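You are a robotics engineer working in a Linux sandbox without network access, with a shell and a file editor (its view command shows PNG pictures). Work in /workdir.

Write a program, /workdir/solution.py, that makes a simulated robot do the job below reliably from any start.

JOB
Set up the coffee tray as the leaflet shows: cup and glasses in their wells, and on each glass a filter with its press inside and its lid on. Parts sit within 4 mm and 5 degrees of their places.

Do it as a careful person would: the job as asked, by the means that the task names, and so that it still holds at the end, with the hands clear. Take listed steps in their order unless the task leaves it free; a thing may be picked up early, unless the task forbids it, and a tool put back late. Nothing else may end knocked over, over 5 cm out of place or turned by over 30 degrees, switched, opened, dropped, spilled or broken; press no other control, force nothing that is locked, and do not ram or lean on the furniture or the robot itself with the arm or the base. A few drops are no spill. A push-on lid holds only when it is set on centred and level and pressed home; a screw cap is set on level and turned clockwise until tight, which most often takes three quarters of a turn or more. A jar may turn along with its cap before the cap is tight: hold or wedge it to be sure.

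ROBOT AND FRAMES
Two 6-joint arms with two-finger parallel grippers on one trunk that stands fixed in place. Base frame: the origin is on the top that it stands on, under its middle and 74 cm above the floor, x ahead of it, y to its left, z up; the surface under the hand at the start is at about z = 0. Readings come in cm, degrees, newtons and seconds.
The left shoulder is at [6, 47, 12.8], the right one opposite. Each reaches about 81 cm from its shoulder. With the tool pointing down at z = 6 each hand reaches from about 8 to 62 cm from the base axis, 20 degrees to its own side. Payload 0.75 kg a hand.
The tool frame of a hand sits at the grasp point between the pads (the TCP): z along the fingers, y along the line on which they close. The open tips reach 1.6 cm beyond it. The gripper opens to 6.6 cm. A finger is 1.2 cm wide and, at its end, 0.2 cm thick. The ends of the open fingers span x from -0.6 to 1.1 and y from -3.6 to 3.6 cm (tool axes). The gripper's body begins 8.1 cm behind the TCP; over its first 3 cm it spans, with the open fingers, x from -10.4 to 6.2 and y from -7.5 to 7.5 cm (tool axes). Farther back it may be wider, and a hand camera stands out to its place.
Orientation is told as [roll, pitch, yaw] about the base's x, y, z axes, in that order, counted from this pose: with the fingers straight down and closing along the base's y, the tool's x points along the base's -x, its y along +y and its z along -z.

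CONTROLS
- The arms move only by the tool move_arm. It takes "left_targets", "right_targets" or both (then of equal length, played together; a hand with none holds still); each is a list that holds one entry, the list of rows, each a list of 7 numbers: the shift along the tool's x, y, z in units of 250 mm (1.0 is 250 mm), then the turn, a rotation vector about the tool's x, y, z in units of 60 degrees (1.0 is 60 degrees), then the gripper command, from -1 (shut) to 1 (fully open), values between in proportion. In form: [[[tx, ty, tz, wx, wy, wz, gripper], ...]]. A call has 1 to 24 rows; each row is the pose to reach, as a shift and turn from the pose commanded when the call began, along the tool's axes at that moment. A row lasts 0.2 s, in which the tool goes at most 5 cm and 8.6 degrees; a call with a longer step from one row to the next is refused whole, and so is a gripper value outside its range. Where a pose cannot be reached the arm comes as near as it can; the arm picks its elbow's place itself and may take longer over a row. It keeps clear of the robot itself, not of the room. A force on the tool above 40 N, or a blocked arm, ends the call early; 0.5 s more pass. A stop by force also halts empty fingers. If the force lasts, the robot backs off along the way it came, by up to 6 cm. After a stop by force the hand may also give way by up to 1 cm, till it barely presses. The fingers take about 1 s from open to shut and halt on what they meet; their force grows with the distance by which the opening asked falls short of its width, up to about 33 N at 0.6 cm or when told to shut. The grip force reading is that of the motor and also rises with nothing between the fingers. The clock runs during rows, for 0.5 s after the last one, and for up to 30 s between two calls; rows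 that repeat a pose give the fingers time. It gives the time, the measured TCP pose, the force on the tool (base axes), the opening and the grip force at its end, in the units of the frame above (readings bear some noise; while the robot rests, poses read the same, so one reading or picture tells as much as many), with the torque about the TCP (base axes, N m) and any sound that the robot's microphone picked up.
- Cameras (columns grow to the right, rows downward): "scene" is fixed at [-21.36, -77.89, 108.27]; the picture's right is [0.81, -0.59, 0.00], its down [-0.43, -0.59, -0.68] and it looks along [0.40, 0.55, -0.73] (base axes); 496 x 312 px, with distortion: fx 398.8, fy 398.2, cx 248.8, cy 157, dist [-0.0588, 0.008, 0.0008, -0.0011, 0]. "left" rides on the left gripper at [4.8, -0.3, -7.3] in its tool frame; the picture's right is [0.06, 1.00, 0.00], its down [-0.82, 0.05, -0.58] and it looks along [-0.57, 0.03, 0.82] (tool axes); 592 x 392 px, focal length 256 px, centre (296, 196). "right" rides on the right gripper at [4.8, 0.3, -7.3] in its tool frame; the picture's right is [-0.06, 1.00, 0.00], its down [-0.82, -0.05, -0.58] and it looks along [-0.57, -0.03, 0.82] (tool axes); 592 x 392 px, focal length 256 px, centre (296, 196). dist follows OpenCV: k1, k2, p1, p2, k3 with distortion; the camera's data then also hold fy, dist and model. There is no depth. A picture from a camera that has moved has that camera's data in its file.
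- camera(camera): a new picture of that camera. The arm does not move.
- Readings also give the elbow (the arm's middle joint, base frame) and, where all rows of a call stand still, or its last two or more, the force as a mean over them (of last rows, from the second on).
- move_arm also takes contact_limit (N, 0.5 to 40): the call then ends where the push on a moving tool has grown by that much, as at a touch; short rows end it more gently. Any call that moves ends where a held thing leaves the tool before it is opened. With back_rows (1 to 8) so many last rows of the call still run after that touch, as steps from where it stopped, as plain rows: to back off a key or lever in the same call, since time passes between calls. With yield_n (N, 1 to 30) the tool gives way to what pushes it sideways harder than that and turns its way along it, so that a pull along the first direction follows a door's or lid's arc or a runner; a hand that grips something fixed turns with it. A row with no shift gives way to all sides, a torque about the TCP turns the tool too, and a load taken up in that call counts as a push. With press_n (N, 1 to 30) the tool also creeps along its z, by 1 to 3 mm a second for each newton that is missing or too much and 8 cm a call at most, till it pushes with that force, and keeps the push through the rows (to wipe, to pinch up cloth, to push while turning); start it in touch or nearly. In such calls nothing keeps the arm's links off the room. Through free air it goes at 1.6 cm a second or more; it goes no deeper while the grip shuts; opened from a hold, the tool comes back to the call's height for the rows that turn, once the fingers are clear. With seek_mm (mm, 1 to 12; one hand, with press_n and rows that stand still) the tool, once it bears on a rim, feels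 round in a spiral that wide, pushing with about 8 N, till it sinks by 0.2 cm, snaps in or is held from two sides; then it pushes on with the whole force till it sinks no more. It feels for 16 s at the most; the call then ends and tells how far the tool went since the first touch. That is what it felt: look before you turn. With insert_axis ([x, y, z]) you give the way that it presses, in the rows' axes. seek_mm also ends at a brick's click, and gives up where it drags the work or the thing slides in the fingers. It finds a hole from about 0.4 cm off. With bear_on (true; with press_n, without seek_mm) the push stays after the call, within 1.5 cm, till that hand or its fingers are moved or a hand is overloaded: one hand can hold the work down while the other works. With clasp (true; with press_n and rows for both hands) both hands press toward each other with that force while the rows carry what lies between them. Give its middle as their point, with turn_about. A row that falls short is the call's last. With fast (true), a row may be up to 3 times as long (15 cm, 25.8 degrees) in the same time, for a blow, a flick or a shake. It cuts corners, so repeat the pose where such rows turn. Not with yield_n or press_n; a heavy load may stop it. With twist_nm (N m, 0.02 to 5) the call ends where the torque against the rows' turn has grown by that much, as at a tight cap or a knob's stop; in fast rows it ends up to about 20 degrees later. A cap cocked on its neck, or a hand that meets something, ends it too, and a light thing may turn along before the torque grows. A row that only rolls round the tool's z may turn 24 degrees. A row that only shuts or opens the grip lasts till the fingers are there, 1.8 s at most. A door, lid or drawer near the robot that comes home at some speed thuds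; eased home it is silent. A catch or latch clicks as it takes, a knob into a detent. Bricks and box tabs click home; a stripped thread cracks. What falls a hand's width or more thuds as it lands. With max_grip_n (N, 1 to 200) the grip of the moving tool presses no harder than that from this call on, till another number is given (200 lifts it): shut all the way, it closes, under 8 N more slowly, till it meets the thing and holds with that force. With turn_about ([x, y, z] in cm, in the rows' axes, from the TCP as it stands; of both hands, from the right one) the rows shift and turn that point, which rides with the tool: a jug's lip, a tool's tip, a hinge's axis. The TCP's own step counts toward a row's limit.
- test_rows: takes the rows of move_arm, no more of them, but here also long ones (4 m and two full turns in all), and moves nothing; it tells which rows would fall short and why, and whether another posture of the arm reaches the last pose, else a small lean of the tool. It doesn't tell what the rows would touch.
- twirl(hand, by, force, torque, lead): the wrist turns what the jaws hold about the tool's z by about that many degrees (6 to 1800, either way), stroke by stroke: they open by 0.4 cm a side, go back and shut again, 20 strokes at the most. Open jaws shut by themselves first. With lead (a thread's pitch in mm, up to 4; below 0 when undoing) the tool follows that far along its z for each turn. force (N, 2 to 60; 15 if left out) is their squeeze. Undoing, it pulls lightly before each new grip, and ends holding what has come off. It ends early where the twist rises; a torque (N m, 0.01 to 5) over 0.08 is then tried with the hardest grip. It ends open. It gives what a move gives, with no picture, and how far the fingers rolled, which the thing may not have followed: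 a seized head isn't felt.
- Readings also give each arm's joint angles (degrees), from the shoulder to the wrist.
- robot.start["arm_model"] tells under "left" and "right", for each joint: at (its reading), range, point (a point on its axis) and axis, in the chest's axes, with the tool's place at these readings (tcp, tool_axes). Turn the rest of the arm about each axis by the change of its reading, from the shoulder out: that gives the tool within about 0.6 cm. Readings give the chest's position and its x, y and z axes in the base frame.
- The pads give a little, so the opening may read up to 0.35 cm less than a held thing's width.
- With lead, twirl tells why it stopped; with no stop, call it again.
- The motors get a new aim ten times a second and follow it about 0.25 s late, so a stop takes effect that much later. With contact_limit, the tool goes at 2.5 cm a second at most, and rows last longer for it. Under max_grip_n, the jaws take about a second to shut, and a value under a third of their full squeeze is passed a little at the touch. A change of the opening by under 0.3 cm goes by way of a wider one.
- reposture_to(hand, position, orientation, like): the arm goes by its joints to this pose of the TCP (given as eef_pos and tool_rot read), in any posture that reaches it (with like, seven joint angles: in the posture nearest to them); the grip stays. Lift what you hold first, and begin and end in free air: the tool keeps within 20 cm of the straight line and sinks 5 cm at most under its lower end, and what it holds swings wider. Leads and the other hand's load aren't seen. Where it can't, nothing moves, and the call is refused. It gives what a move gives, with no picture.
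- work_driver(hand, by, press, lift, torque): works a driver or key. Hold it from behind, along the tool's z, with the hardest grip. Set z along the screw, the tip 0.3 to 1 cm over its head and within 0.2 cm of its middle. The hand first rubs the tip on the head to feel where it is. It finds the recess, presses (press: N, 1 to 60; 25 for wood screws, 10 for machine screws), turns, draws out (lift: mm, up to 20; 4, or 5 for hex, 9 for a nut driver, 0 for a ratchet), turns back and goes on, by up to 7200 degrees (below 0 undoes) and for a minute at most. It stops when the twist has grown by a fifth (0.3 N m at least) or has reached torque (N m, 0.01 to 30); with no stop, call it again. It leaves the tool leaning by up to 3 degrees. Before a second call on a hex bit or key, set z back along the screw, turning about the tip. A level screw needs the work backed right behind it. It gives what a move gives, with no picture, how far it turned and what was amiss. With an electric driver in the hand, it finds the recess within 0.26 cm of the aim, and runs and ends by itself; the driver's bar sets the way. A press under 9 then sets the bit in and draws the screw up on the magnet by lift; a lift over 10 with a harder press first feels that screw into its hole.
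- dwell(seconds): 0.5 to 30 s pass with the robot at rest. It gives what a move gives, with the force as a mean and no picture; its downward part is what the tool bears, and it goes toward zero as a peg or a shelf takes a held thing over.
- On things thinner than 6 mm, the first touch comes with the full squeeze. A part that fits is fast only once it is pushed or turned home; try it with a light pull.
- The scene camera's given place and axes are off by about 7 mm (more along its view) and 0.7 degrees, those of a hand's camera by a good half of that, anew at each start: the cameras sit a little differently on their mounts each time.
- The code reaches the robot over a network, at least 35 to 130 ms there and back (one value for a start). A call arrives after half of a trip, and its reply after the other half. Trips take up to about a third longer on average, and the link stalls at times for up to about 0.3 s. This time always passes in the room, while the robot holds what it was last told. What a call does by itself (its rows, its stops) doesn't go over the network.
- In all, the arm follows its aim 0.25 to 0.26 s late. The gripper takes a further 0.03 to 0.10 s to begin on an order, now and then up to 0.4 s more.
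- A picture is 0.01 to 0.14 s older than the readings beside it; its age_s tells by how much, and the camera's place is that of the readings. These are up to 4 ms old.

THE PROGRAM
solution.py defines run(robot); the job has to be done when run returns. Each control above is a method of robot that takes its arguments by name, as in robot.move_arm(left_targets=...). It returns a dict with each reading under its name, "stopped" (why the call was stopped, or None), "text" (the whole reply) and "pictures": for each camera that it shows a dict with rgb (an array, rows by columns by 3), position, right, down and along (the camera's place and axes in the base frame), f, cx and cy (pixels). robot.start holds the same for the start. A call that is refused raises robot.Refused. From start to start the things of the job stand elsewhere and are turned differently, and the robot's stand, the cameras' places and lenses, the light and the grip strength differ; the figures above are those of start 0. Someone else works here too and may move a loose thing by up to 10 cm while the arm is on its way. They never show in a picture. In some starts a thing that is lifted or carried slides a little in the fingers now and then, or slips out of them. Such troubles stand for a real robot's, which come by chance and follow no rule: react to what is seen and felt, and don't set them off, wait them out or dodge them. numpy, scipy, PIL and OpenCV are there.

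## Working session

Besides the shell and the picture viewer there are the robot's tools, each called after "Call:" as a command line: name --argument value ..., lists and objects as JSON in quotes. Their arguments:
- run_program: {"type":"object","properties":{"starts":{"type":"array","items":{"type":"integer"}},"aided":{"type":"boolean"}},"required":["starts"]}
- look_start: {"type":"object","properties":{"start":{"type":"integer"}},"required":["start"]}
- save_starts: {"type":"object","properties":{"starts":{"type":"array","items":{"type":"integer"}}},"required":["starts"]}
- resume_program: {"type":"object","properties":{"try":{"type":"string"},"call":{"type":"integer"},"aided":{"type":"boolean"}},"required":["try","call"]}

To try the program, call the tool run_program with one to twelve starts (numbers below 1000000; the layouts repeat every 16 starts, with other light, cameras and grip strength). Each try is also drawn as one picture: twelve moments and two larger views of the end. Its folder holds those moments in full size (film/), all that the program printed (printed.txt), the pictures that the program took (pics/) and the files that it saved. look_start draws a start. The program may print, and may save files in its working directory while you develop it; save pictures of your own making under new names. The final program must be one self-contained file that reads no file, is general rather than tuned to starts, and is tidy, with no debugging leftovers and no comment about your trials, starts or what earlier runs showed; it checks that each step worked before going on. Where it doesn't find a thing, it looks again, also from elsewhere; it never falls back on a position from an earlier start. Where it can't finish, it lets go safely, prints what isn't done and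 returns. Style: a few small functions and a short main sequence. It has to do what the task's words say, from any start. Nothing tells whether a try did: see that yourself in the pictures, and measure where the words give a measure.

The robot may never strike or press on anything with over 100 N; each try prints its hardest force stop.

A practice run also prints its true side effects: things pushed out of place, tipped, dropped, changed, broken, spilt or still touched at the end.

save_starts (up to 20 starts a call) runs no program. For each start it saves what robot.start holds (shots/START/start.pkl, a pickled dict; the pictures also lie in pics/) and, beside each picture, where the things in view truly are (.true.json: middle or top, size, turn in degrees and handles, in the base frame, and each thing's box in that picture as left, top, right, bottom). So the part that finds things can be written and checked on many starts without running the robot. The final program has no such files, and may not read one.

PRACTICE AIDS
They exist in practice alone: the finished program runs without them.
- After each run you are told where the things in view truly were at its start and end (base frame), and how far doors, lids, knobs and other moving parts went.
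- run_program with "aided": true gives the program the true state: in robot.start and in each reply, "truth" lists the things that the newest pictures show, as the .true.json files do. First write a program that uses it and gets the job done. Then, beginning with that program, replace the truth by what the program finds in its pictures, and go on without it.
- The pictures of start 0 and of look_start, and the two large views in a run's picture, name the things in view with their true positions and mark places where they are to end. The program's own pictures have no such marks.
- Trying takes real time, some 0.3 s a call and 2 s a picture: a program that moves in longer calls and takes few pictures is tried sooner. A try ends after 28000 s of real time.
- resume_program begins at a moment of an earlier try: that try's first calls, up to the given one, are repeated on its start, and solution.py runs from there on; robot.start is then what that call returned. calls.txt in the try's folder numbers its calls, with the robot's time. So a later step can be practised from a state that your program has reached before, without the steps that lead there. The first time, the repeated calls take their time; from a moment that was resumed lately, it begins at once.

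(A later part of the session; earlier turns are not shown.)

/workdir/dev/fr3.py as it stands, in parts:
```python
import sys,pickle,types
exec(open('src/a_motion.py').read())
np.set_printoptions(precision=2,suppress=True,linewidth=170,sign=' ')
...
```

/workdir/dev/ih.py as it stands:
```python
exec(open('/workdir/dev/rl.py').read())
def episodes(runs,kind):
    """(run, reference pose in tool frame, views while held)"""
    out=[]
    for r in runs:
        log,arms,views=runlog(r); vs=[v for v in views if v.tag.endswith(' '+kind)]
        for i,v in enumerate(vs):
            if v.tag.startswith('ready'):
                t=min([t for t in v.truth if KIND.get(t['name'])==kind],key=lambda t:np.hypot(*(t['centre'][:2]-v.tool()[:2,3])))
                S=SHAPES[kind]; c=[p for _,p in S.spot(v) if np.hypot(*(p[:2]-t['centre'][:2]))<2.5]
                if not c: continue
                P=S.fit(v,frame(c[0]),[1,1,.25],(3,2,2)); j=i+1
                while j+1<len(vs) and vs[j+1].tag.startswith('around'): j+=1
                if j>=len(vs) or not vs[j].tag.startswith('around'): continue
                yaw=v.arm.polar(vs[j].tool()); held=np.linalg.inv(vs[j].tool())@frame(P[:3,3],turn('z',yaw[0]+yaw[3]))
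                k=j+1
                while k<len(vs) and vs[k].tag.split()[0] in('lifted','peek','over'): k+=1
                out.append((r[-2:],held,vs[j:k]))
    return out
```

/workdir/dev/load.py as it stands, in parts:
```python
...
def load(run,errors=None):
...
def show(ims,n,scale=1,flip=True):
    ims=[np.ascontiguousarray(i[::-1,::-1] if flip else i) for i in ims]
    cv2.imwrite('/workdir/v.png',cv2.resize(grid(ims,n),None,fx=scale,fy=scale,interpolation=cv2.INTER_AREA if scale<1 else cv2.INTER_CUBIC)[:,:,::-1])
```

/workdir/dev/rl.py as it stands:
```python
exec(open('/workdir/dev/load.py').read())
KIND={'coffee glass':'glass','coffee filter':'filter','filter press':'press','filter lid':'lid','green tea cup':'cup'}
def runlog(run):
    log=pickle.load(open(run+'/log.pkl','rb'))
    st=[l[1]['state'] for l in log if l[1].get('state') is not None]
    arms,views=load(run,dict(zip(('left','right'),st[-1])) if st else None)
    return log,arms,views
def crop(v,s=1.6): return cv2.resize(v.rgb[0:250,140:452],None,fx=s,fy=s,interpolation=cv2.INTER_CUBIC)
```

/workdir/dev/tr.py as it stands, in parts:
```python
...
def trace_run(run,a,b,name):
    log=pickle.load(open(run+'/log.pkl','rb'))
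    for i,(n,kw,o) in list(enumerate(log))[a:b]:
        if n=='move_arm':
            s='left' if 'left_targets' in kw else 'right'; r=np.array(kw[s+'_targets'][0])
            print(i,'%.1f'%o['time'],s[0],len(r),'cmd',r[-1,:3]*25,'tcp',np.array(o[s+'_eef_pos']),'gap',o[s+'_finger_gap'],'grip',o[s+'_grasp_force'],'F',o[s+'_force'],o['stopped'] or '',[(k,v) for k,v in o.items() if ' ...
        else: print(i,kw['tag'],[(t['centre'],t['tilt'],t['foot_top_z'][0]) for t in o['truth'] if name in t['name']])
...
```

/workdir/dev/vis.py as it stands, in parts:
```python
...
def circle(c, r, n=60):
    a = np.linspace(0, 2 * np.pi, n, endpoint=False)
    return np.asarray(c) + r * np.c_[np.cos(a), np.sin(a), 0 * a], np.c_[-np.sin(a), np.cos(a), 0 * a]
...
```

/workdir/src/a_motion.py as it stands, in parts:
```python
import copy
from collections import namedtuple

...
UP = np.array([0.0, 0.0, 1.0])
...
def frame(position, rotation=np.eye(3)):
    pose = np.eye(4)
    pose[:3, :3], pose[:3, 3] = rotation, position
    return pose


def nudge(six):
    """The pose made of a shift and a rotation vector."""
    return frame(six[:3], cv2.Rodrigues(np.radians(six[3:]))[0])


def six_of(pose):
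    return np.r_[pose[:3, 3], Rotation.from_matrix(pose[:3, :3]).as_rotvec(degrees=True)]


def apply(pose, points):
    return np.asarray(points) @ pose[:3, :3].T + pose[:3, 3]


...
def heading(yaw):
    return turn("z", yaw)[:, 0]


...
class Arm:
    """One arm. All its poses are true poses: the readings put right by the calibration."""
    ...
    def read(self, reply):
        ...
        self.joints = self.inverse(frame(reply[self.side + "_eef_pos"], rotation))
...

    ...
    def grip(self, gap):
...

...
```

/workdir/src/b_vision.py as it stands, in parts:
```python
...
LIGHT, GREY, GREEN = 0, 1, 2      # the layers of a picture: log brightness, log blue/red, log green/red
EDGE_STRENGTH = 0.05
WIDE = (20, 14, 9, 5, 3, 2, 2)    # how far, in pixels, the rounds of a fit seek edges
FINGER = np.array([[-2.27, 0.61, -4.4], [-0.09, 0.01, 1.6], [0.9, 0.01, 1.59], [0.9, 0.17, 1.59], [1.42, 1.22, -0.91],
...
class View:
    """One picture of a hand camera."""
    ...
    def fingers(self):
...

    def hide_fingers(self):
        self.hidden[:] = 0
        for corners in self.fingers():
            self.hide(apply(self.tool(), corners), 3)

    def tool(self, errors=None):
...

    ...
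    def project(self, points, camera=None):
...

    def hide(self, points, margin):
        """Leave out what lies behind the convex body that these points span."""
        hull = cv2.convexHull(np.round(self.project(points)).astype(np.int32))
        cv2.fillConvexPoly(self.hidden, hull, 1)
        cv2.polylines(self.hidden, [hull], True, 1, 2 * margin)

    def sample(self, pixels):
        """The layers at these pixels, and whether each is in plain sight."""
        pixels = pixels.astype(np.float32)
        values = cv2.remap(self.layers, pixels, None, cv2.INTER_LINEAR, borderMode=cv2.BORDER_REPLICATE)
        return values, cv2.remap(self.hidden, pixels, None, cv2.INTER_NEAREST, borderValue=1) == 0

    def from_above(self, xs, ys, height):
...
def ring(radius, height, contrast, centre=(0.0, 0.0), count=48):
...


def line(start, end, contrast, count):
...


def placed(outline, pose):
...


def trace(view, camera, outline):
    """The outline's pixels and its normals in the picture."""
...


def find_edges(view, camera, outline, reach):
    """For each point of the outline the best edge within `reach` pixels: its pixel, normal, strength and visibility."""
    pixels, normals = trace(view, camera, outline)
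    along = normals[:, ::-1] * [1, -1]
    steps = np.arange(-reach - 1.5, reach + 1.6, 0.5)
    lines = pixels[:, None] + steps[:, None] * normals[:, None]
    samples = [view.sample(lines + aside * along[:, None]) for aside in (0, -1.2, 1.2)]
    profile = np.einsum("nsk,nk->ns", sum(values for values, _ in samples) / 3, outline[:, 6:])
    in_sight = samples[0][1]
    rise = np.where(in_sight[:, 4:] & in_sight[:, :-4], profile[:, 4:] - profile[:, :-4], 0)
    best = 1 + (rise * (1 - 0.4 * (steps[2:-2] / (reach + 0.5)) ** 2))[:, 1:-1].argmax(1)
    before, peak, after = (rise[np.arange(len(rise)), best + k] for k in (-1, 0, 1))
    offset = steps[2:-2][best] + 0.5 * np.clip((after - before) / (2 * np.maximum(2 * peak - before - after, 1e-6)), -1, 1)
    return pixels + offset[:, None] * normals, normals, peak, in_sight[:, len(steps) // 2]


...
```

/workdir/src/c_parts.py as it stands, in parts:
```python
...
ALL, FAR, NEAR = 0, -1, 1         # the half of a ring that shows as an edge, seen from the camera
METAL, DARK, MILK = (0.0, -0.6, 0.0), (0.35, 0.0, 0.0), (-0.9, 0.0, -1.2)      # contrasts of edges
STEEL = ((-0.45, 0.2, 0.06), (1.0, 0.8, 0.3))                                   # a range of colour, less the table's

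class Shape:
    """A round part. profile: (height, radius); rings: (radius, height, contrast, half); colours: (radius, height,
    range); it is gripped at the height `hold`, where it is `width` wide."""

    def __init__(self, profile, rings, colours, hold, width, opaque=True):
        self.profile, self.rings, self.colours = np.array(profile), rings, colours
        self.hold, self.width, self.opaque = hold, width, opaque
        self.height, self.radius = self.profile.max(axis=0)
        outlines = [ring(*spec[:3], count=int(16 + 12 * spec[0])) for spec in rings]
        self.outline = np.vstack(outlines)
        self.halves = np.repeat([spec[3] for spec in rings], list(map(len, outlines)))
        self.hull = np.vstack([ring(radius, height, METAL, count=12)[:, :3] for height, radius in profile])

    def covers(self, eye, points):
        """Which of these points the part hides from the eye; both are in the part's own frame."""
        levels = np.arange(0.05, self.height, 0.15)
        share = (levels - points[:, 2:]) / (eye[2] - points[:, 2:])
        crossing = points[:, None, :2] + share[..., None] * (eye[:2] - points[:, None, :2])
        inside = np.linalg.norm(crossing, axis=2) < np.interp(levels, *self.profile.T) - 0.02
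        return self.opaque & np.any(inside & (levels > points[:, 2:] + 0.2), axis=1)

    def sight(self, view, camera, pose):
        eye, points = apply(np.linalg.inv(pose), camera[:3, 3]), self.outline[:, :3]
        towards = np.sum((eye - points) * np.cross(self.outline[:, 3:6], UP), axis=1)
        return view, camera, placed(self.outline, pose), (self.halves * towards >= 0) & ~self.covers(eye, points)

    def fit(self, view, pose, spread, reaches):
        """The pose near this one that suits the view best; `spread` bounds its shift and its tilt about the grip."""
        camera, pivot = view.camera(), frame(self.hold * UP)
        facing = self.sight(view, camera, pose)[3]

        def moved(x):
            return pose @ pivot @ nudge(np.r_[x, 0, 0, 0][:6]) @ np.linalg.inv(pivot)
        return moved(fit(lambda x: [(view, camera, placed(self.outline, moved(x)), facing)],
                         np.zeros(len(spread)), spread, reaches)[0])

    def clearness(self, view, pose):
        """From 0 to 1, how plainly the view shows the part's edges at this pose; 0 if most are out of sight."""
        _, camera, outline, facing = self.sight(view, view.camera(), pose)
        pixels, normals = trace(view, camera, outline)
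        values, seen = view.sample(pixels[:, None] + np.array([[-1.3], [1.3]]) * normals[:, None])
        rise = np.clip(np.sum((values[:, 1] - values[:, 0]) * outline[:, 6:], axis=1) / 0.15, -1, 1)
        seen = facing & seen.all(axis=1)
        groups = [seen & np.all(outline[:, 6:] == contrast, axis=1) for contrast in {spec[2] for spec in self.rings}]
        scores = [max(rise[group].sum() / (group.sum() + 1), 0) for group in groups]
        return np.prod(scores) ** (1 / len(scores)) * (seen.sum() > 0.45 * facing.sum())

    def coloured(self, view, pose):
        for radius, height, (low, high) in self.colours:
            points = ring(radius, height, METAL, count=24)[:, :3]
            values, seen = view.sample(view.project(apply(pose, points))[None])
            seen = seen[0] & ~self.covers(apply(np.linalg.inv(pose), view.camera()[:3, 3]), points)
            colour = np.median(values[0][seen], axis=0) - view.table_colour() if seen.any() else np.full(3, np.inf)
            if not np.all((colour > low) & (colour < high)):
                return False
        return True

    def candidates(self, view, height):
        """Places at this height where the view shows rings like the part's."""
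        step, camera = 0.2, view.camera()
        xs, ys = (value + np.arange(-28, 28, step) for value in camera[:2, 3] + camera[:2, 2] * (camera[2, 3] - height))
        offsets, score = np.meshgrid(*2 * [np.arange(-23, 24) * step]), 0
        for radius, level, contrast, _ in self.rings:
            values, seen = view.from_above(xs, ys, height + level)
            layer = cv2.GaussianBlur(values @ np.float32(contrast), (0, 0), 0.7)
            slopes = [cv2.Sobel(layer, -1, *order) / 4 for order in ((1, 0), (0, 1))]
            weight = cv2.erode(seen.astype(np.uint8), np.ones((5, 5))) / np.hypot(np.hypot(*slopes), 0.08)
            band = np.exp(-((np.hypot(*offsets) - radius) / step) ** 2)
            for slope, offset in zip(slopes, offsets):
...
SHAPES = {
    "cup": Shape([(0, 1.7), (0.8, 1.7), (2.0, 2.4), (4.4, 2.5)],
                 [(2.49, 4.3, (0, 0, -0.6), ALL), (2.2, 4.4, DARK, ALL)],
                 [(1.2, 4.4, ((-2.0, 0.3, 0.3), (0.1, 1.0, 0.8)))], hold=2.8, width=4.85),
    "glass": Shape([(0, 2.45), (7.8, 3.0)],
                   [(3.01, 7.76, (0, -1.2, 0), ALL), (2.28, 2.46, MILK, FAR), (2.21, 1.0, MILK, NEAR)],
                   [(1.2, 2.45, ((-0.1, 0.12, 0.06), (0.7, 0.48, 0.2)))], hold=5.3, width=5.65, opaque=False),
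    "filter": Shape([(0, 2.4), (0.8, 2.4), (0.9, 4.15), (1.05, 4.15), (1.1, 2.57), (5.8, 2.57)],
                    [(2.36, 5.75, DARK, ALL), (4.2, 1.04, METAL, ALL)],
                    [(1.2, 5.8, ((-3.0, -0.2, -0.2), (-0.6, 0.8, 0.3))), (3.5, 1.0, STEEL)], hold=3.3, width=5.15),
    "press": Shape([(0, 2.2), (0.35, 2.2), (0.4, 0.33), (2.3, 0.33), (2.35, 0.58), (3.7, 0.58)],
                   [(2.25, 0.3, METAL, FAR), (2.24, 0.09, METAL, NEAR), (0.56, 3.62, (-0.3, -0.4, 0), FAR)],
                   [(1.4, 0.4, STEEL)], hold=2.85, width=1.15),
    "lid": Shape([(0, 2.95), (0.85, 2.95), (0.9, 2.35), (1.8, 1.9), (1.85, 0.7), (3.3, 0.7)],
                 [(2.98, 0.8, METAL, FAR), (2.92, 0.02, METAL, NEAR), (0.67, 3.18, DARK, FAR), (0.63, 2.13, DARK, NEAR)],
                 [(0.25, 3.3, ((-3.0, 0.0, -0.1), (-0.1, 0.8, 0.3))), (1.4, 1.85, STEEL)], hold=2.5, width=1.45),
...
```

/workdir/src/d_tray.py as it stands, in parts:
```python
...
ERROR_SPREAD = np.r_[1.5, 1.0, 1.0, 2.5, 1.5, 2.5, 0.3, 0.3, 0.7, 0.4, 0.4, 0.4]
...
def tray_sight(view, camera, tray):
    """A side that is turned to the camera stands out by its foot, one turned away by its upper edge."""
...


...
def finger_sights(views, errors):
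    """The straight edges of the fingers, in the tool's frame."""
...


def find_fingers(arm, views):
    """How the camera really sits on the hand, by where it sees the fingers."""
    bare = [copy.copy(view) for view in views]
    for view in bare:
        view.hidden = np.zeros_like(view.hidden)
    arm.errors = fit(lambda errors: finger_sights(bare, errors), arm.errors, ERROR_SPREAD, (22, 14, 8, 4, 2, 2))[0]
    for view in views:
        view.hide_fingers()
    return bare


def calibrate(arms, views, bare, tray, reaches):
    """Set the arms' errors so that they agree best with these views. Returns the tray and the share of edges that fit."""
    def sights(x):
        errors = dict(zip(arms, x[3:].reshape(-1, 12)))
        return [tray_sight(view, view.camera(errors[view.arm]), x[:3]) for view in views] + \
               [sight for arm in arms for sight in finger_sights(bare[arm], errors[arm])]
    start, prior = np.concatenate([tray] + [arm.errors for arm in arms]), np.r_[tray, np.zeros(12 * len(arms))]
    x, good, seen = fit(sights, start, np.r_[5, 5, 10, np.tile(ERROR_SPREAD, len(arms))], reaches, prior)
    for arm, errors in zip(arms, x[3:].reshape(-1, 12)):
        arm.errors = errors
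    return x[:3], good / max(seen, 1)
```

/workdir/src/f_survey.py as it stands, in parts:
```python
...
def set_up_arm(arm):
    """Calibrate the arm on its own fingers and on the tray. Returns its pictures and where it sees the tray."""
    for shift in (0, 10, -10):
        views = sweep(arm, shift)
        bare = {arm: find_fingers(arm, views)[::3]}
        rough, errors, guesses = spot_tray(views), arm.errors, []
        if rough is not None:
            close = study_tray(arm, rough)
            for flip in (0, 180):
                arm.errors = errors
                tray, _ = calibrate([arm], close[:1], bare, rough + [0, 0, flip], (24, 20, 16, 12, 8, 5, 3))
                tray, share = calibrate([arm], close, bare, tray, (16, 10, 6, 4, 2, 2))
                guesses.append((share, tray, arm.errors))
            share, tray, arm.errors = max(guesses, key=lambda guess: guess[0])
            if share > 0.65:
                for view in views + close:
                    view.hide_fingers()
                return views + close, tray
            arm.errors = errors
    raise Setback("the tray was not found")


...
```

View /workdir/v.png

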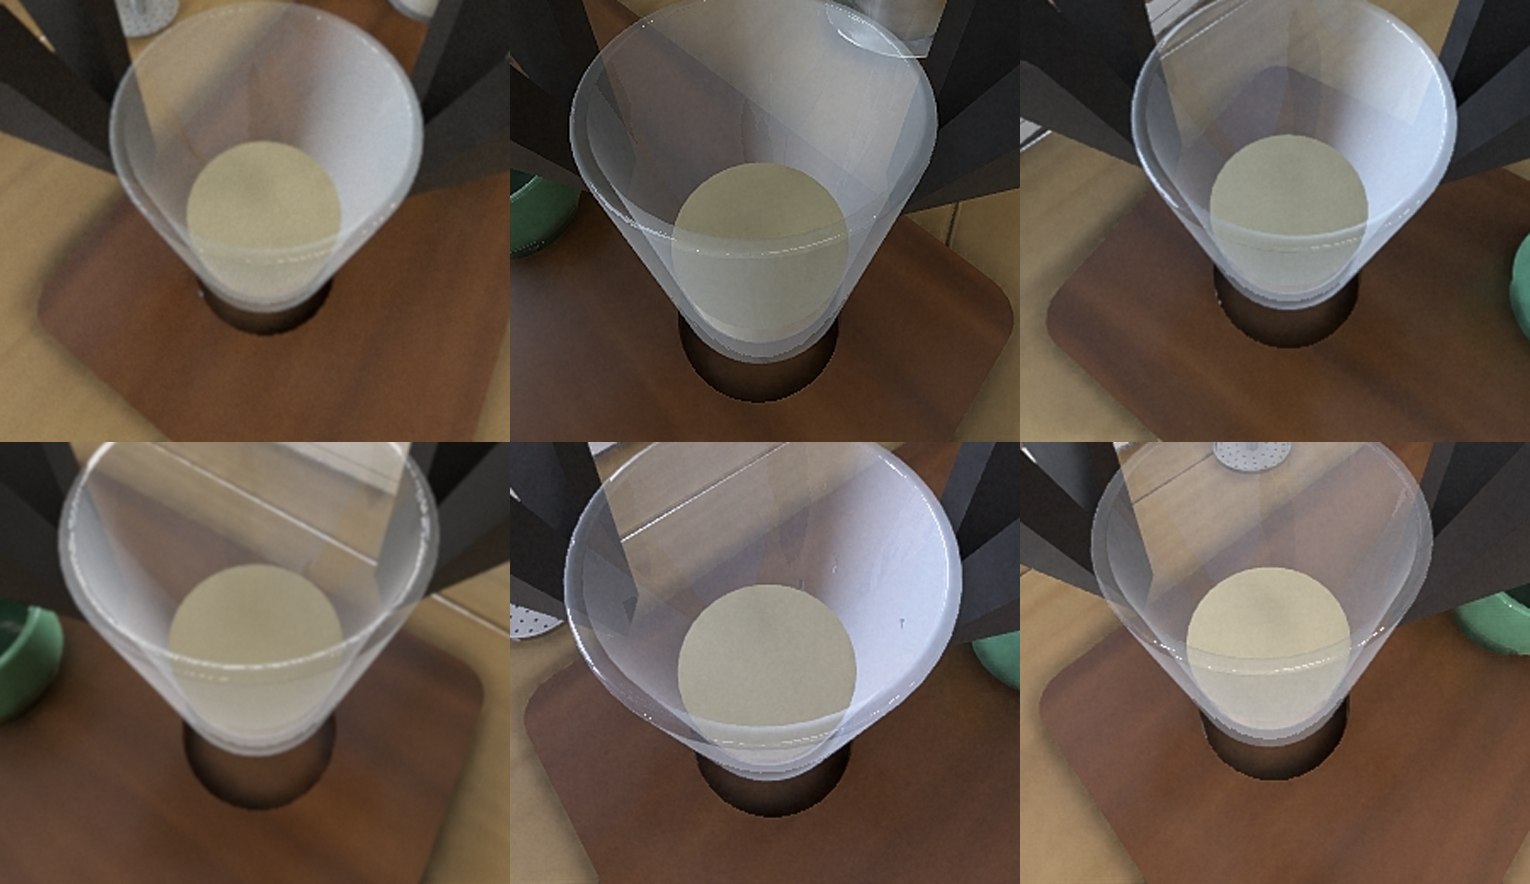

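```bash
cd /workdir && cat > dev/t21.py <<'E'
exec(open('/workdir/dev/rl.py').read())
ims=[]
for s,tag,k in ((2,'over glass',0),(5,'over glass',1),(0,'down glass',0),(0,'after glass',0),(2,'ready glass',0),(5,'down glass',0)):
    log,arms,views=runlog('runs/012_start%d'%s)
    v=[v for v in views if v.tag==tag][k]
    ims.append(cv2.resize(v.rgb[10:130,230:370],None,fx=3.6,fy=3.6,interpolation=cv2.INTER_CUBIC))
show(ims,3)
E
python3 dev/t21.py
```

```text
(no output)
```

View /workdir/v.png

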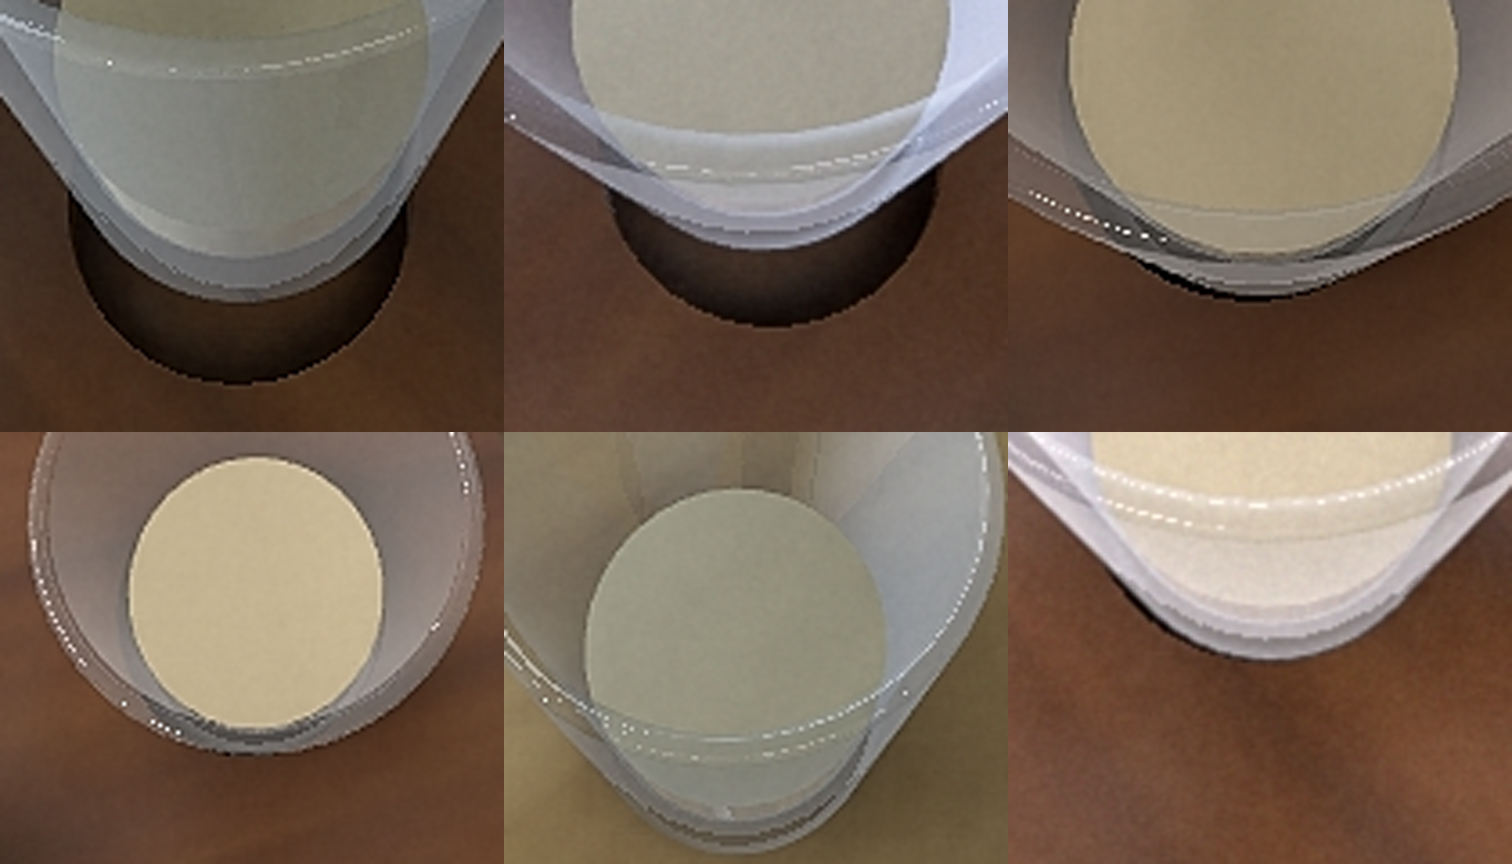

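```bash
cd /workdir && cp -r src dev/src_012 && python3 - <<'E'
import re
p='src/b_vision.py'; s=open(p).read()
s=s.replace('''        self.hidden[:] = 0
        for corners in self.fingers():
            self.hide(apply(self.tool(), corners), 3)
''','''        self.hidden[:] = 0
        for corners in self.fingers():
            self.hide(apply(self.tool(), corners), 3, BY_FINGER)
''')
s=s.replace('''    def hide(self, points, margin):''','''    def hide(self, points, margin, by=BY_THING):''')
s=s.replace('''        cv2.fillConvexPoly(self.hidden, hull, 1)
        cv2.polylines(self.hidden, [hull], True, 1, 2 * margin)

    def sample(self, pixels):
        """The layers at these pixels, and whether each is in plain sight."""
        pixels = pixels.astype(np.float32)
        values = cv2.remap(self.layers, pixels, None, cv2.INTER_LINEAR, borderMode=cv2.BORDER_REPLICATE)
        return values, cv2.remap(self.hidden, pixels, None, cv2.INTER_NEAREST, borderValue=1) == 0
''','''        cv2.fillConvexPoly(self.hidden, hull, by)
        cv2.polylines(self.hidden, [hull], True, by, 2 * margin)

    def before_fingers(self, points, camera):
        return apply(self.arm.mount @ np.linalg.inv(camera), points)[:, 2:] < 1.9

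    def sample(self, pixels, before_fingers=False):
        """The layers at these pixels, and whether each is in plain sight."""
        pixels = pixels.astype(np.float32)
        values = cv2.remap(self.layers, pixels, None, cv2.INTER_LINEAR, borderMode=cv2.BORDER_REPLICATE)
        return values, cv2.remap(self.hidden, pixels, None, cv2.INTER_NEAREST, borderValue=BY_THING) <= BY_FINGER * before_fingers
''')
s=s.replace('''EDGE_STRENGTH = 0.05
''','''BY_FINGER, BY_THING = 1, 2        # what hides a pixel
EDGE_STRENGTH = 0.05
''')
s=s.replace('''    samples = [view.sample(lines + aside * along[:, None]) for aside in (0, -1.2, 1.2)]''','''    before_fingers = view.before_fingers(outline[:, :3], camera)
    samples = [view.sample(lines + aside * along[:, None], before_fingers) for aside in (0, -1.2, 1.2)]''')
open(p,'w').write(s)

p='src/c_parts.py'; s=open(p).read()
a=s.index('class Shape:'); b=s.index('    def coloured')
s=s[:a]+'''class Shape:
    """A round part. profile: (height, radius); rings: (radius, height, contrast, half); wall: a straight piece of its
    side as (radius, height, radius, height, contrast); colours: (radius, height, range). It is gripped at the height
    `hold`, where it is `width` wide."""

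    def __init__(self, profile, rings, colours, hold, width, wall=None, opaque=True):
        self.profile, self.rings, self.wall, self.colours = np.array(profile), rings, wall, colours
        self.hold, self.width, self.opaque = hold, width, opaque
        self.height, self.radius = self.profile.max(axis=0)
        self.flare = (wall[2] - wall[0]) / (wall[3] - wall[1]) if wall else 0
        outlines = [ring(*spec[:3], count=int(16 + 12 * spec[0])) for spec in rings]
        self.outline = np.vstack(outlines)
        self.halves = np.repeat([spec[3] for spec in rings], list(map(len, outlines)))
        self.hull = np.vstack([ring(radius, height, METAL, count=16)[:, :3] for height, radius in profile])

    def covers(self, eye, points):
        """Which of these points the part hides from the eye; both are in the part's own frame."""
        levels = np.arange(0.05, self.height, 0.15)
        share = (levels - points[:, 2:]) / (eye[2] - points[:, 2:])
        crossing = points[:, None, :2] + share[..., None] * (eye[:2] - points[:, None, :2])
        inside = np.linalg.norm(crossing, axis=2) < np.interp(levels, *self.profile.T) - 0.02
        return self.opaque & np.any(inside & (levels > points[:, 2:] + 0.2), axis=1)

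    def sides(self, eye):
        """The two lines along which the wall turns out of the eye's sight, and whether there are such."""
        low, bottom, high, top, contrast = self.wall
        cosine = (low + self.flare * (eye[2] - bottom)) / np.hypot(*eye[:2])
        facing, aside = np.degrees([np.arctan2(eye[1], eye[0]), np.arccos(min(cosine, 1))])
        ends = [[radius * heading(facing + side * aside) + height * UP for radius, height in ((low, bottom), (high, top))[::side]]
                for side in (1, -1)]
        return np.vstack([line(*pair, contrast, 10) for pair in ends]), np.full(20, cosine < 0.97)

    def sight(self, view, camera, pose):
        eye, outline = apply(np.linalg.inv(pose), camera[:3, 3]), self.outline
        towards = np.sum((eye - outline[:, :3]) * (np.cross(outline[:, 3:6], UP) - self.flare * UP), axis=1)
        shows = (self.halves * towards >= 0) & ~self.covers(eye, outline[:, :3])
        if self.wall:
            outline, shows = map(np.concatenate, zip((outline, shows), self.sides(eye)))
        return view, camera, placed(outline, pose), shows

    def fit(self, view, pose, spread, reaches):
        """The pose near this one that suits the view best; `spread` bounds its shift and its tilt about the grip."""
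        camera, pivot = view.camera(), frame(self.hold * UP)

        def moved(x):
            return pose @ pivot @ nudge(np.r_[x, 0, 0, 0][:6]) @ np.linalg.inv(pivot)
        return moved(fit(lambda x: [self.sight(view, camera, moved(x))], np.zeros(len(spread)), spread, reaches)[0])

    def clearness(self, view, pose):
        """From 0 to 1, how plainly the view shows the part's edges at this pose; 0 if most are out of sight."""
        _, camera, outline, facing = self.sight(view, view.camera(), pose)
        pixels, normals = trace(view, camera, outline)
        values, seen = view.sample(pixels[:, None] + np.array([[-1.3], [1.3]]) * normals[:, None],
                                   view.before_fingers(outline[:, :3], camera))
        rise = np.clip(np.sum((values[:, 1] - values[:, 0]) * outline[:, 6:], axis=1) / 0.15, -1, 1)
        seen = facing & seen.all(axis=1)
        groups = [seen & np.all(outline[:, 6:] == contrast, axis=1) for contrast in {spec[2] for spec in self.rings}]
        scores = [max(rise[group].sum() / (group.sum() + 1), 0) for group in groups]
        return np.prod(scores) ** (1 / len(scores)) * (seen.sum() > 0.45 * facing.sum())

'''+s[b:]
s=s.replace('''METAL, DARK, MILK = (0.0, -0.6, 0.0), (0.35, 0.0, 0.0), (-0.9, 0.0, -1.2)      # contrasts of edges''','''METAL, DARK, MILK, GLASS = (0, -0.6, 0), (0.35, 0, 0), (-0.9, 0, -1.2), (-0.3, -1.0, 0)      # contrasts of edges''')
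s=s.replace('''                   [(3.01, 7.76, (0, -1.2, 0), ALL), (2.28, 2.46, MILK, FAR), (2.21, 1.0, MILK, NEAR)],
                   [(1.2, 2.45, ((-0.1, 0.12, 0.06), (0.7, 0.48, 0.2)))], hold=5.3, width=5.65, opaque=False),''','''                   [(3.01, 7.76, GLASS, FAR), (2.28, 2.46, MILK, FAR), (2.45, 0.0, GLASS, NEAR)],
                   [(1.2, 2.45, ((-0.1, 0.12, 0.06), (0.7, 0.48, 0.2)))], hold=5.3, width=5.65,
                   wall=(2.48, 0.4, 2.96, 7.2, GLASS), opaque=False),''')
open(p,'w').write(s)

p='src/d_tray.py'; s=open(p).read()
s=s.replace('''    bare = [copy.copy(view) for view in views]
    for view in bare:
        view.hidden = np.zeros_like(view.hidden)
    arm.errors = fit(lambda errors: finger_sights(bare, errors), arm.errors, ERROR_SPREAD, (22, 14, 8, 4, 2, 2))[0]
    for view in views:
        view.hide_fingers()
    return bare
''','''    arm.errors = fit(lambda errors: finger_sights(views, errors), arm.errors, ERROR_SPREAD, (22, 14, 8, 4, 2, 2))[0]
    for view in views:
        view.hide_fingers()
''')
a=s.index('def calibrate(')
s=s[:a]+'''def calibrate(arm, of_tray, of_fingers, tray, reaches):
    """Set the arm's errors so that they agree best with these views. Returns the tray and the share of edges that fit."""
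    def sights(x):
        return [tray_sight(view, view.camera(x[3:]), x[:3]) for view in of_tray] + finger_sights(of_fingers, x[3:])
    x, good, seen = fit(sights, np.r_[tray, arm.errors], np.r_[5, 5, 10, ERROR_SPREAD], reaches, np.r_[tray, np.zeros(12)])
    arm.errors = x[3:]
    return x[:3], good / max(seen, 1)
'''
open(p,'w').write(s)
p='src/f_survey.py'; s=open(p).read()
s=s.replace("        bare = {arm: find_fingers(arm, views)[::3]}\n","        find_fingers(arm, views)\n")
s=s.replace("calibrate([arm], close[:1], bare,","calibrate(arm, close[:1], views[::3],").replace("calibrate([arm], close, bare,","calibrate(arm, close, views[::3],")
open(p,'w').write(s)
p='src/a_motion.py'; s=open(p).read(); s=s.replace('import copy\n',''); open(p,'w').write(s)
E
cat > dev/ba.py <<'E'
exec(open('/workdir/dev/ih.py').read())
def overlay(v,S,pose,s=1.7,box=(0,260,150,450)):
    im=cv2.resize(v.rgb[box[0]:box[1],box[2]:box[3]],None,fx=s,fy=s,interpolation=cv2.INTER_CUBIC)
    _,cam,o,f=S.sight(v,v.camera(),pose); e,n,st,seen=find_edges(v,cam,o,2); p=v.project(o[:,:3])
    for q,ee,a,b in zip(p,e,f&seen,st):
        if a: cv2.circle(im,tuple(np.round(((q-[box[2],box[0]]+.5)*s-.5)*8).astype(int)),10,(0,255,0) if b>.05 and np.hypot(*(q-ee))<.8 else (255,0,0),-1,cv2.LINE_AA,3)
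    return im
ALLRUNS=sorted(glob.glob('/workdir/runs/01[0-2]_*'))
E
cat > dev/t22.py <<'E'
exec(open('/workdir/dev/ba.py').read())
kind=sys.argv[1]; S=SHAPES[kind]; ims=[]
for r,held,vs in episodes(ALLRUNS,kind):
    out=''
    for v in vs:
        P=S.fit(v,v.tool()@held,[.5,.1,.5,1,5],WIDE); d=np.linalg.inv(v.tool()@held)@P; x=six_of(d)
        out+=' | %s %5.2f %5.2f %5.2f %4.1f c%.2f'%(v.tag[:2],x[0],x[1],x[2],x[4],S.clearness(v,P))
    print(r,out); ims.append(overlay(v,S,P,1.25))
show(ims[:12],4)
E
python3 dev/t22.py glass
```

```text
t1  | ar -0.02 -0.02  0.02 -0.0 c0.94 | li  0.13  0.01  0.09 -0.7 c0.90 | pe  0.02  0.02  0.67  0.6 c0.81 | ov  0.01  0.02  0.67  0.7 c0.96
t7  | ar -0.02  0.01 -0.01  0.2 c0.94 | li  0.04 -0.10  0.02 -0.4 c0.88 | pe  0.03 -0.09  0.02 -0.3 c0.84 | ov  0.01 -0.09  0.04 -0.2 c0.93
t7  | ar  0.01  0.01  0.02 -0.0 c0.94 | li  0.06 -0.04  0.06 -0.4 c0.89 | pe  0.04 -0.05  0.06 -0.3 c0.85 | ov  0.02 -0.05  0.08 -0.2 c0.96
t0  | ar -0.11  0.08 -0.05  0.4 c0.91 | li -0.09  0.16  0.15  0.1 c0.80 | pe -0.10  0.16  0.15  0.1 c0.76 | ov -0.10  0.16  0.16  0.2 c0.94
t0  | ar  0.02  0.03  0.03 -0.0 c0.94 | li  0.09 -0.15  0.09 -0.3 c0.92 | pe  0.08 -0.16  0.09 -0.3 c0.89 | ov  0.07 -0.15  0.10 -0.2 c0.92
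t1  | ar  0.02 -0.02  0.05 -0.0 c0.93 | li  0.07  0.03  0.08 -0.5 c0.88 | pe  0.05  0.04  0.07 -0.5 c0.80 | ov  0.03  0.04  0.11 -0.3 c0.75
t1  | ar -0.01  0.02  0.01 -0.3 c0.70 | li  0.05 -0.02  0.04 -0.8 c0.67 | pe  0.04 -0.03  0.05 -0.8 c0.49 | ov  0.02  0.00  0.07 -0.7 c0.61
t2  | ar  0.05  0.04 -0.00  0.0 c0.62 | li  0.11  0.01  0.05 -0.5 c0.50 | pe  0.10  0.01  0.05 -0.4 c0.29 | ov  0.09  0.00  0.06 -0.4 c0.33
t3  | ar -0.02  0.02 -0.03 -0.1 c0.71 | li  0.08  0.02  0.07 -0.8 c0.71 | pe  0.07  0.00  0.08 -0.8 c0.50 | ov  0.06  0.03  0.08 -0.8 c0.51
t4  | ar -0.01 -0.00 -0.00 -0.1 c0.80 | li  0.06 -0.06  0.13 -0.4 c0.71 | pe  0.04 -0.04  0.12 -0.3 c0.65 | ov  0.03 -0.05  0.14 -0.2 c0.74
t5  | ar -0.01  0.03 -0.01 -0.1 c0.89 | li  0.04  0.09  0.02 -0.2 c0.82 | pe  0.01  0.10  0.03 -0.1 c0.76 | ov -0.00  0.10  0.05 -0.0 c0.84
t5  | ar -0.00  0.03  0.03  0.0 c0.68 | li  0.05  0.03  0.05 -0.4 c0.67 | pe  0.05  0.02  0.05 -0.5 c0.31 | ov  0.03  0.03  0.07 -0.4 c0.60
t6  | ar -0.01  0.01  0.02 -0.0 c0.89 | li  0.06 -0.08  0.08 -0.6 c0.84 | pe  0.04 -0.06  0.08 -0.4 c0.82 | ov  0.02 -0.07  0.10 -0.3 c0.92
t6  | ar -0.01  0.00  0.06 -0.3 c0.91 | li  0.03 -0.17  0.11 -0.6 c0.82 | pe -0.00 -0.18  0.11 -0.3 c0.83 | ov -0.02 -0.18  0.12 -0.2 c0.94
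t6  | ar -0.01 -0.01  0.05 -0.0 c0.89 | li  0.08  0.05  0.09 -0.7 c0.89 | pe  0.06  0.04  0.09 -0.6 c0.84 | ov -0.01  0.05  0.36  0.2 c0.92
t8  | ar -0.00 -0.01 -0.02 -0.0 c0.91
```

View /workdir/v.png

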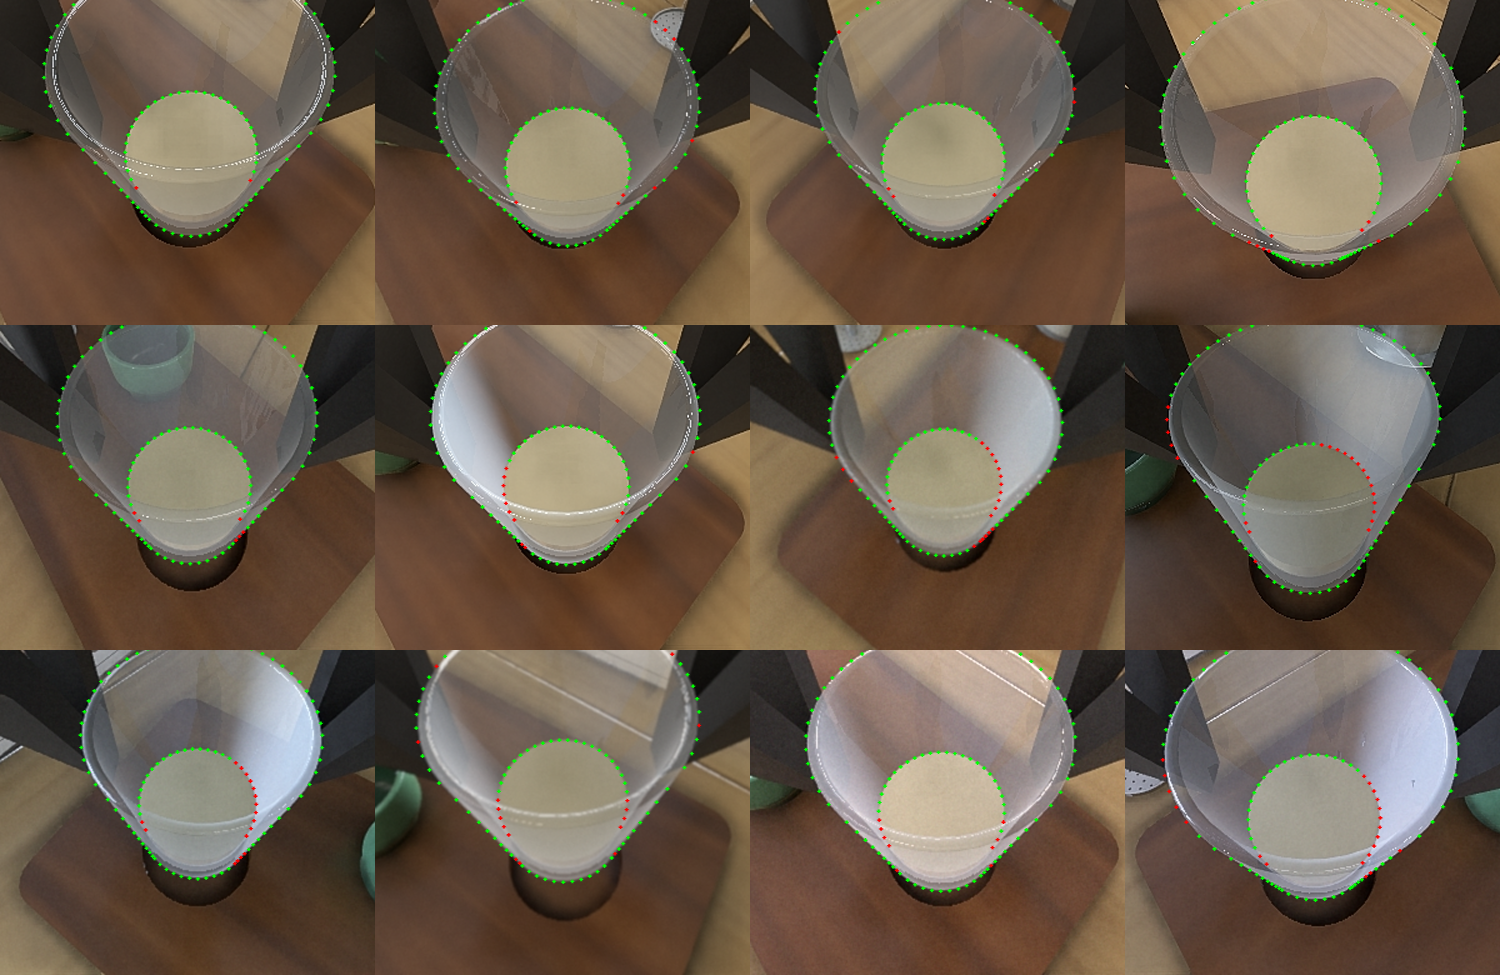

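```bash
cd /workdir && cat >> dev/ba.py <<'E'
def gather(kind,runs):
    """(view, pose, spread) for views of standing parts and of held ones"""
    S=SHAPES[kind]; data=[]
    for r in runs:
        log,arms,views=runlog(r)
        for v in views:
            if v.tag in('hover '+kind,'ready '+kind,'around '+kind) and v.truth:
                ts=[t for t in v.truth if KIND.get(t['name'])==kind and t['foot_top_z'][0]<.1 and t['tilt']<1 and np.hypot(*(t['centre'][:2]-v.tool()[:2,3]))<4]
                if ts:
                    P=S.fit(v,frame([*ts[0]['centre'][:2],0]),[1,1,.2],WIDE)
                    if S.clearness(v,P)>.35: data.append((v,P,[1,1,.08,.3,.3]))
    for r,held,vs in episodes(runs,kind):
        for v in vs[1:]:
            P=S.fit(v,v.tool()@held,[.5,.1,.5,1,5],WIDE); data.append((v,P,[.5,.2,.5,.7,2]))
    return data
def remake(S,g):
    n=len(S.rings); rings=[(g[2*i],g[2*i+1],*S.rings[i][2:]) for i in range(n)]
    T=Shape(S.profile,rings,S.colours,S.hold,S.width,S.wall and (g[2*n],S.wall[1],g[2*n+1],*S.wall[3:]),S.opaque)
    return T
def adjust(S,data,gs=.06):
    g=np.array([x for r in S.rings for x in r[:2]]+([S.wall[0],S.wall[2]] if S.wall else []),float); g0=g.copy()
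    xs=[np.zeros(5) for _ in data]; cnt=[int(16+12*r[0]) for r in S.rings]
    def mk(g):
        T=remake(S,g); o=[ring(*sp[:3],count=c) for sp,c in zip(T.rings,cnt)]; T.outline=np.vstack(o); T.halves=S.halves; return T
    for it in range(5):
        Ts=[mk(g)]+[mk(g+1e-3*u) for u in np.eye(len(g))]; H=np.eye(len(g))/gs**2; b=-(g-g0)/gs**2; keep=[]; res=[]
        for (v,P,sp),x in zip(data,xs):
            cam=v.camera(); sp=np.array(sp)
            def sg(T,x): return T.sight(v,cam,P@nudge(np.r_[x,0]))
            _,_,o,f=sg(Ts[0],x); e,n,st,seen=find_edges(v,cam,o,2); p=v.project(o[:,:3]); r=((e-p)*n).sum(1)
            w=f*seen*np.clip(st/.05-.5,0,1)/(1+(r/.6)**2)**2/1.5**2
            A=np.array([((v.project(sg(Ts[0],x+1e-3*u)[2][:,:3])-p)*n).sum(1) for u in np.eye(5)]).T*1e3
            B=np.array([((v.project(sg(T,x)[2][:,:3])-p)*n).sum(1) for T in Ts[1:]]).T*1e3
            Hi=np.linalg.inv(A.T@(A*w[:,None])+np.diag(1/sp**2)); ba=A.T@(w*r)-x/sp**2; AB=A.T@(B*w[:,None])
            H+=B.T@(B*w[:,None])-AB.T@Hi@AB; b+=B.T@(w*r)-AB.T@Hi@ba; keep.append((Hi,ba,AB))
            grp=np.repeat(range(len(cnt)+1),cnt+[len(o)-sum(cnt)])
            vals,_=v.sample(p[:,None]+np.array([[-1.5],[1.5]])*n[:,None])
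            res.append(np.c_[grp,r,st,vals[:,1]-vals[:,0]][f&seen])
        dg=np.linalg.solve(H,b); g=g+dg
        for x,(Hi,ba,AB) in zip(xs,keep): x+=Hi@(ba-AB@dg)
    print('geometry',np.round(g,3).tolist(),'\n sd',np.round(np.sqrt(np.diag(np.linalg.inv(H))),3).tolist())
    res=np.vstack(res)
    for k in np.unique(res[:,0]):
        q=res[res[:,0]==k]; ok=(np.abs(q[:,1])<.8)&(q[:,2]>.05); D=q[:,3:]
        w=np.linalg.solve(np.cov(D.T)+1e-4*np.eye(3),D.mean(0))
        print(int(k),len(q),'good %.2f rms %.2f'%(ok.mean(),q[ok,1].std()),'mean',D.mean(0),'sd',D.std(0),'w',w/np.abs(w).max())
    return g
E
cat > dev/t23.py <<'E'
exec(open('/workdir/dev/ba.py').read())
for kind in sys.argv[1:]:
    data=gather(kind,ALLRUNS); print(kind,len(data)); adjust(SHAPES[kind],data)
E
python3 dev/t23.py glass cup filter press lid
```

```text
glass 94
geometry [3.003, 7.767, 2.286, 2.418, 2.457, 0.037, 2.488, 2.978] 
 sd [0.007, 0.023, 0.006, 0.035, 0.012, 0.052, 0.01, 0.009]
0 3852 good 0.93 rms 0.24 mean [-0.35 -0.2  -0.07] sd [ 0.35  0.1   0.05] w [-0.12 -0.95  1.  ]
1 3044 good 0.81 rms 0.20 mean [-0.22  0.02 -0.02] sd [ 0.16  0.07  0.03] w [-0.08  0.48 -1.  ]
2 893 good 0.98 rms 0.22 mean [-0.27 -0.3  -0.11] sd [ 0.33  0.08  0.05] w [ 0.04 -1.    0.76]
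3 1820 good 0.95 rms 0.24 mean [-0.37 -0.34 -0.13] sd [ 0.33  0.09  0.07] w [-0.03 -1.    0.92]
cup 60
geometry [2.486, 4.315, 2.207, 4.385] 
 sd [0.009, 0.034, 0.008, 0.034]
0 2700 good 0.78 rms 0.30 mean [-0.07 -0.32 -0.28] sd [ 0.33  0.15  0.12] w [-0.12  0.13 -1.  ]
1 2520 good 0.75 rms 0.31 mean [ 0.47 -0.02 -0.07] sd [ 0.34  0.04  0.06] w [ 0.23  0.63 -1.  ]
filter 24
geometry [2.369, 5.771, 4.179, 1.006] 
 sd [0.009, 0.032, 0.015, 0.046]
0 1056 good 0.99 rms 0.26 mean [ 1.56  0.14  0.08] sd [ 0.46  0.12  0.06] w [ 0.27 -0.21  1.  ]
1 830 good 0.94 rms 0.30 mean [-0.32 -0.39 -0.16] sd [ 0.23  0.08  0.05] w [ 0.03 -1.    0.48]
press 22
geometry [2.261, 0.254, 2.254, 0.172, 0.558, 3.578] 
 sd [0.011, 0.042, 0.014, 0.045, 0.012, 0.034]
0 349 good 0.95 rms 0.20 mean [-0.38 -0.41 -0.16] sd [ 0.19  0.08  0.04] w [-0.1  -1.    0.74]
1 332 good 0.92 rms 0.27 mean [-0.44 -0.39 -0.15] sd [ 0.35  0.1   0.04] w [-0.2  -1.    0.26]
2 253 good 0.76 rms 0.28 mean [-0.23 -0.28 -0.11] sd [ 0.28  0.17  0.07] w [-0.27 -1.   -0.15]
lid 24
geometry [2.981, 0.8, 2.885, 0.028, 0.709, 3.158, 0.629, 2.127] 
 sd [0.013, 0.043, 0.036, 0.059, 0.01, 0.037, 0.018, 0.051]
0 551 good 0.89 rms 0.23 mean [-0.43 -0.38 -0.15] sd [ 0.27  0.13  0.06] w [-0.03 -1.    0.81]
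1 60 good 0.08 rms 0.37 mean [-0.08 -0.08 -0.03] sd [ 0.13  0.09  0.03] w [ 0.04 -1.    0.24]
2 314 good 0.86 rms 0.29 mean [ 0.94 -0.04 -0.01] sd [ 0.3   0.1   0.04] w [ 0.51 -0.84  1.  ]
3 209 good 0.39 rms 0.39 mean [ 0.28  0.02  0.01] sd [ 0.14  0.02  0.01] w [ 0.46  0.37  1.  ]
```

```bash
cd /workdir && python3 - <<'E'
p='src/c_parts.py'; s=open(p).read()
s=s.replace("(-0.9, 0, -1.2), (-0.3, -1.0, 0)","(-0.6, 1.0, -2.2), (-0.2, -1.0, 0)")
s=s.replace("[(3.01, 7.76, GLASS, FAR), (2.28, 2.46, MILK, FAR), (2.45, 0.0, GLASS, NEAR)]","[(3.0, 7.77, GLASS, FAR), (2.285, 2.42, MILK, FAR), (2.455, 0.03, GLASS, NEAR)]")
s=s.replace("wall=(2.48, 0.4, 2.96, 7.2, GLASS)","wall=(2.487, 0.4, 2.975, 7.2, GLASS)")
s=s.replace("(4.2, 1.04, METAL, ALL)","(4.18, 1.0, METAL, ALL)").replace("(2.36, 5.75, DARK, ALL)","(2.37, 5.77, DARK, ALL)")
s=s.replace("[(2.25, 0.3, METAL, FAR), (2.24, 0.09, METAL, NEAR), (0.56, 3.62,","[(2.26, 0.26, METAL, FAR), (2.25, 0.16, METAL, NEAR), (0.56, 3.59,")
s=s.replace("(0.67, 3.18, DARK, FAR)","(0.7, 3.16, DARK, FAR)")
open(p,'w').write(s)
E
cat dev/t7.py; cat > dev/t24.py <<'E'
exec(open('/workdir/dev/rl.py').read())
log=pickle.load(open('runs/012_start0/log.pkl','rb')); d=[]
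for a,b in zip(log,log[1:]):
    if a[0]=='move_arm' and b[0]=='camera':
        s=b[1]['camera']
        if s+'_eef_pos' in b[2]: d.append(np.subtract(b[2][s+'_eef_pos'],a[2][s+'_eef_pos']))
        else:
            arm=Arm(types.SimpleNamespace(start=log[0][2]),s); arm.read(a[2]); d.append((View(arm,b[2]['pictures'][s]).tool()-arm.pose)[:3,3])
print(b[2].keys() if b[0]=='camera' else [l[2].keys() for l in log if l[0]=='camera'][0]); d=np.array(d); print(np.abs(d[30:]).mean(0),np.abs(d[30:]).max(0))
E
python3 dev/t24.py
```

```text
exec(open('dev/load.py').read())
ERR=pickle.load(open('dev/err2.pkl','rb'))
KIND={'coffee glass':'glass','coffee filter':'filter','filter press':'press','filter lid':'lid','green tea cup':'cup'}
for r in RUNS:
    arms,views=load(r,ERR[r]); t0=time.time(); vs=[v for v in views if v.tag!='hover']
    T=[(KIND[n],np.array(t['centre'][:2])) for n in KIND for t in truth(views,n)]
    parts=find_parts(vs); L=truth(views,'leaflet')[0]; l=spot_leaflet(vs); foot=np.array(L['centre'])-9.65*heading(L['yaw']+90)
    tr=truth(views,'coffee tray')[0]
    print(r[-2:],len(parts),' '.join('%s%.1f/%.1f'%(p.kind[0],min(np.hypot(*(q-p.position[:2])) for k,q in T if k==p.kind),p.support) for p in parts),'| leaflet',None if l is None else l-[*foot[:2],L['yaw']+90],[np.round(spot_tray([v for v in vs if v.arm is a and v.tag=='survey'])-[*tr['centre'][:2],tr['yaw']%180]) for a in arms.values()],'%.0f'%(time.time()-t0))
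dict_keys(['stopped', 'text', 'taken', 'truth', 'pictures'])
[ 0.03  0.02  0.02] [ 0.09  0.05  0.07]
```

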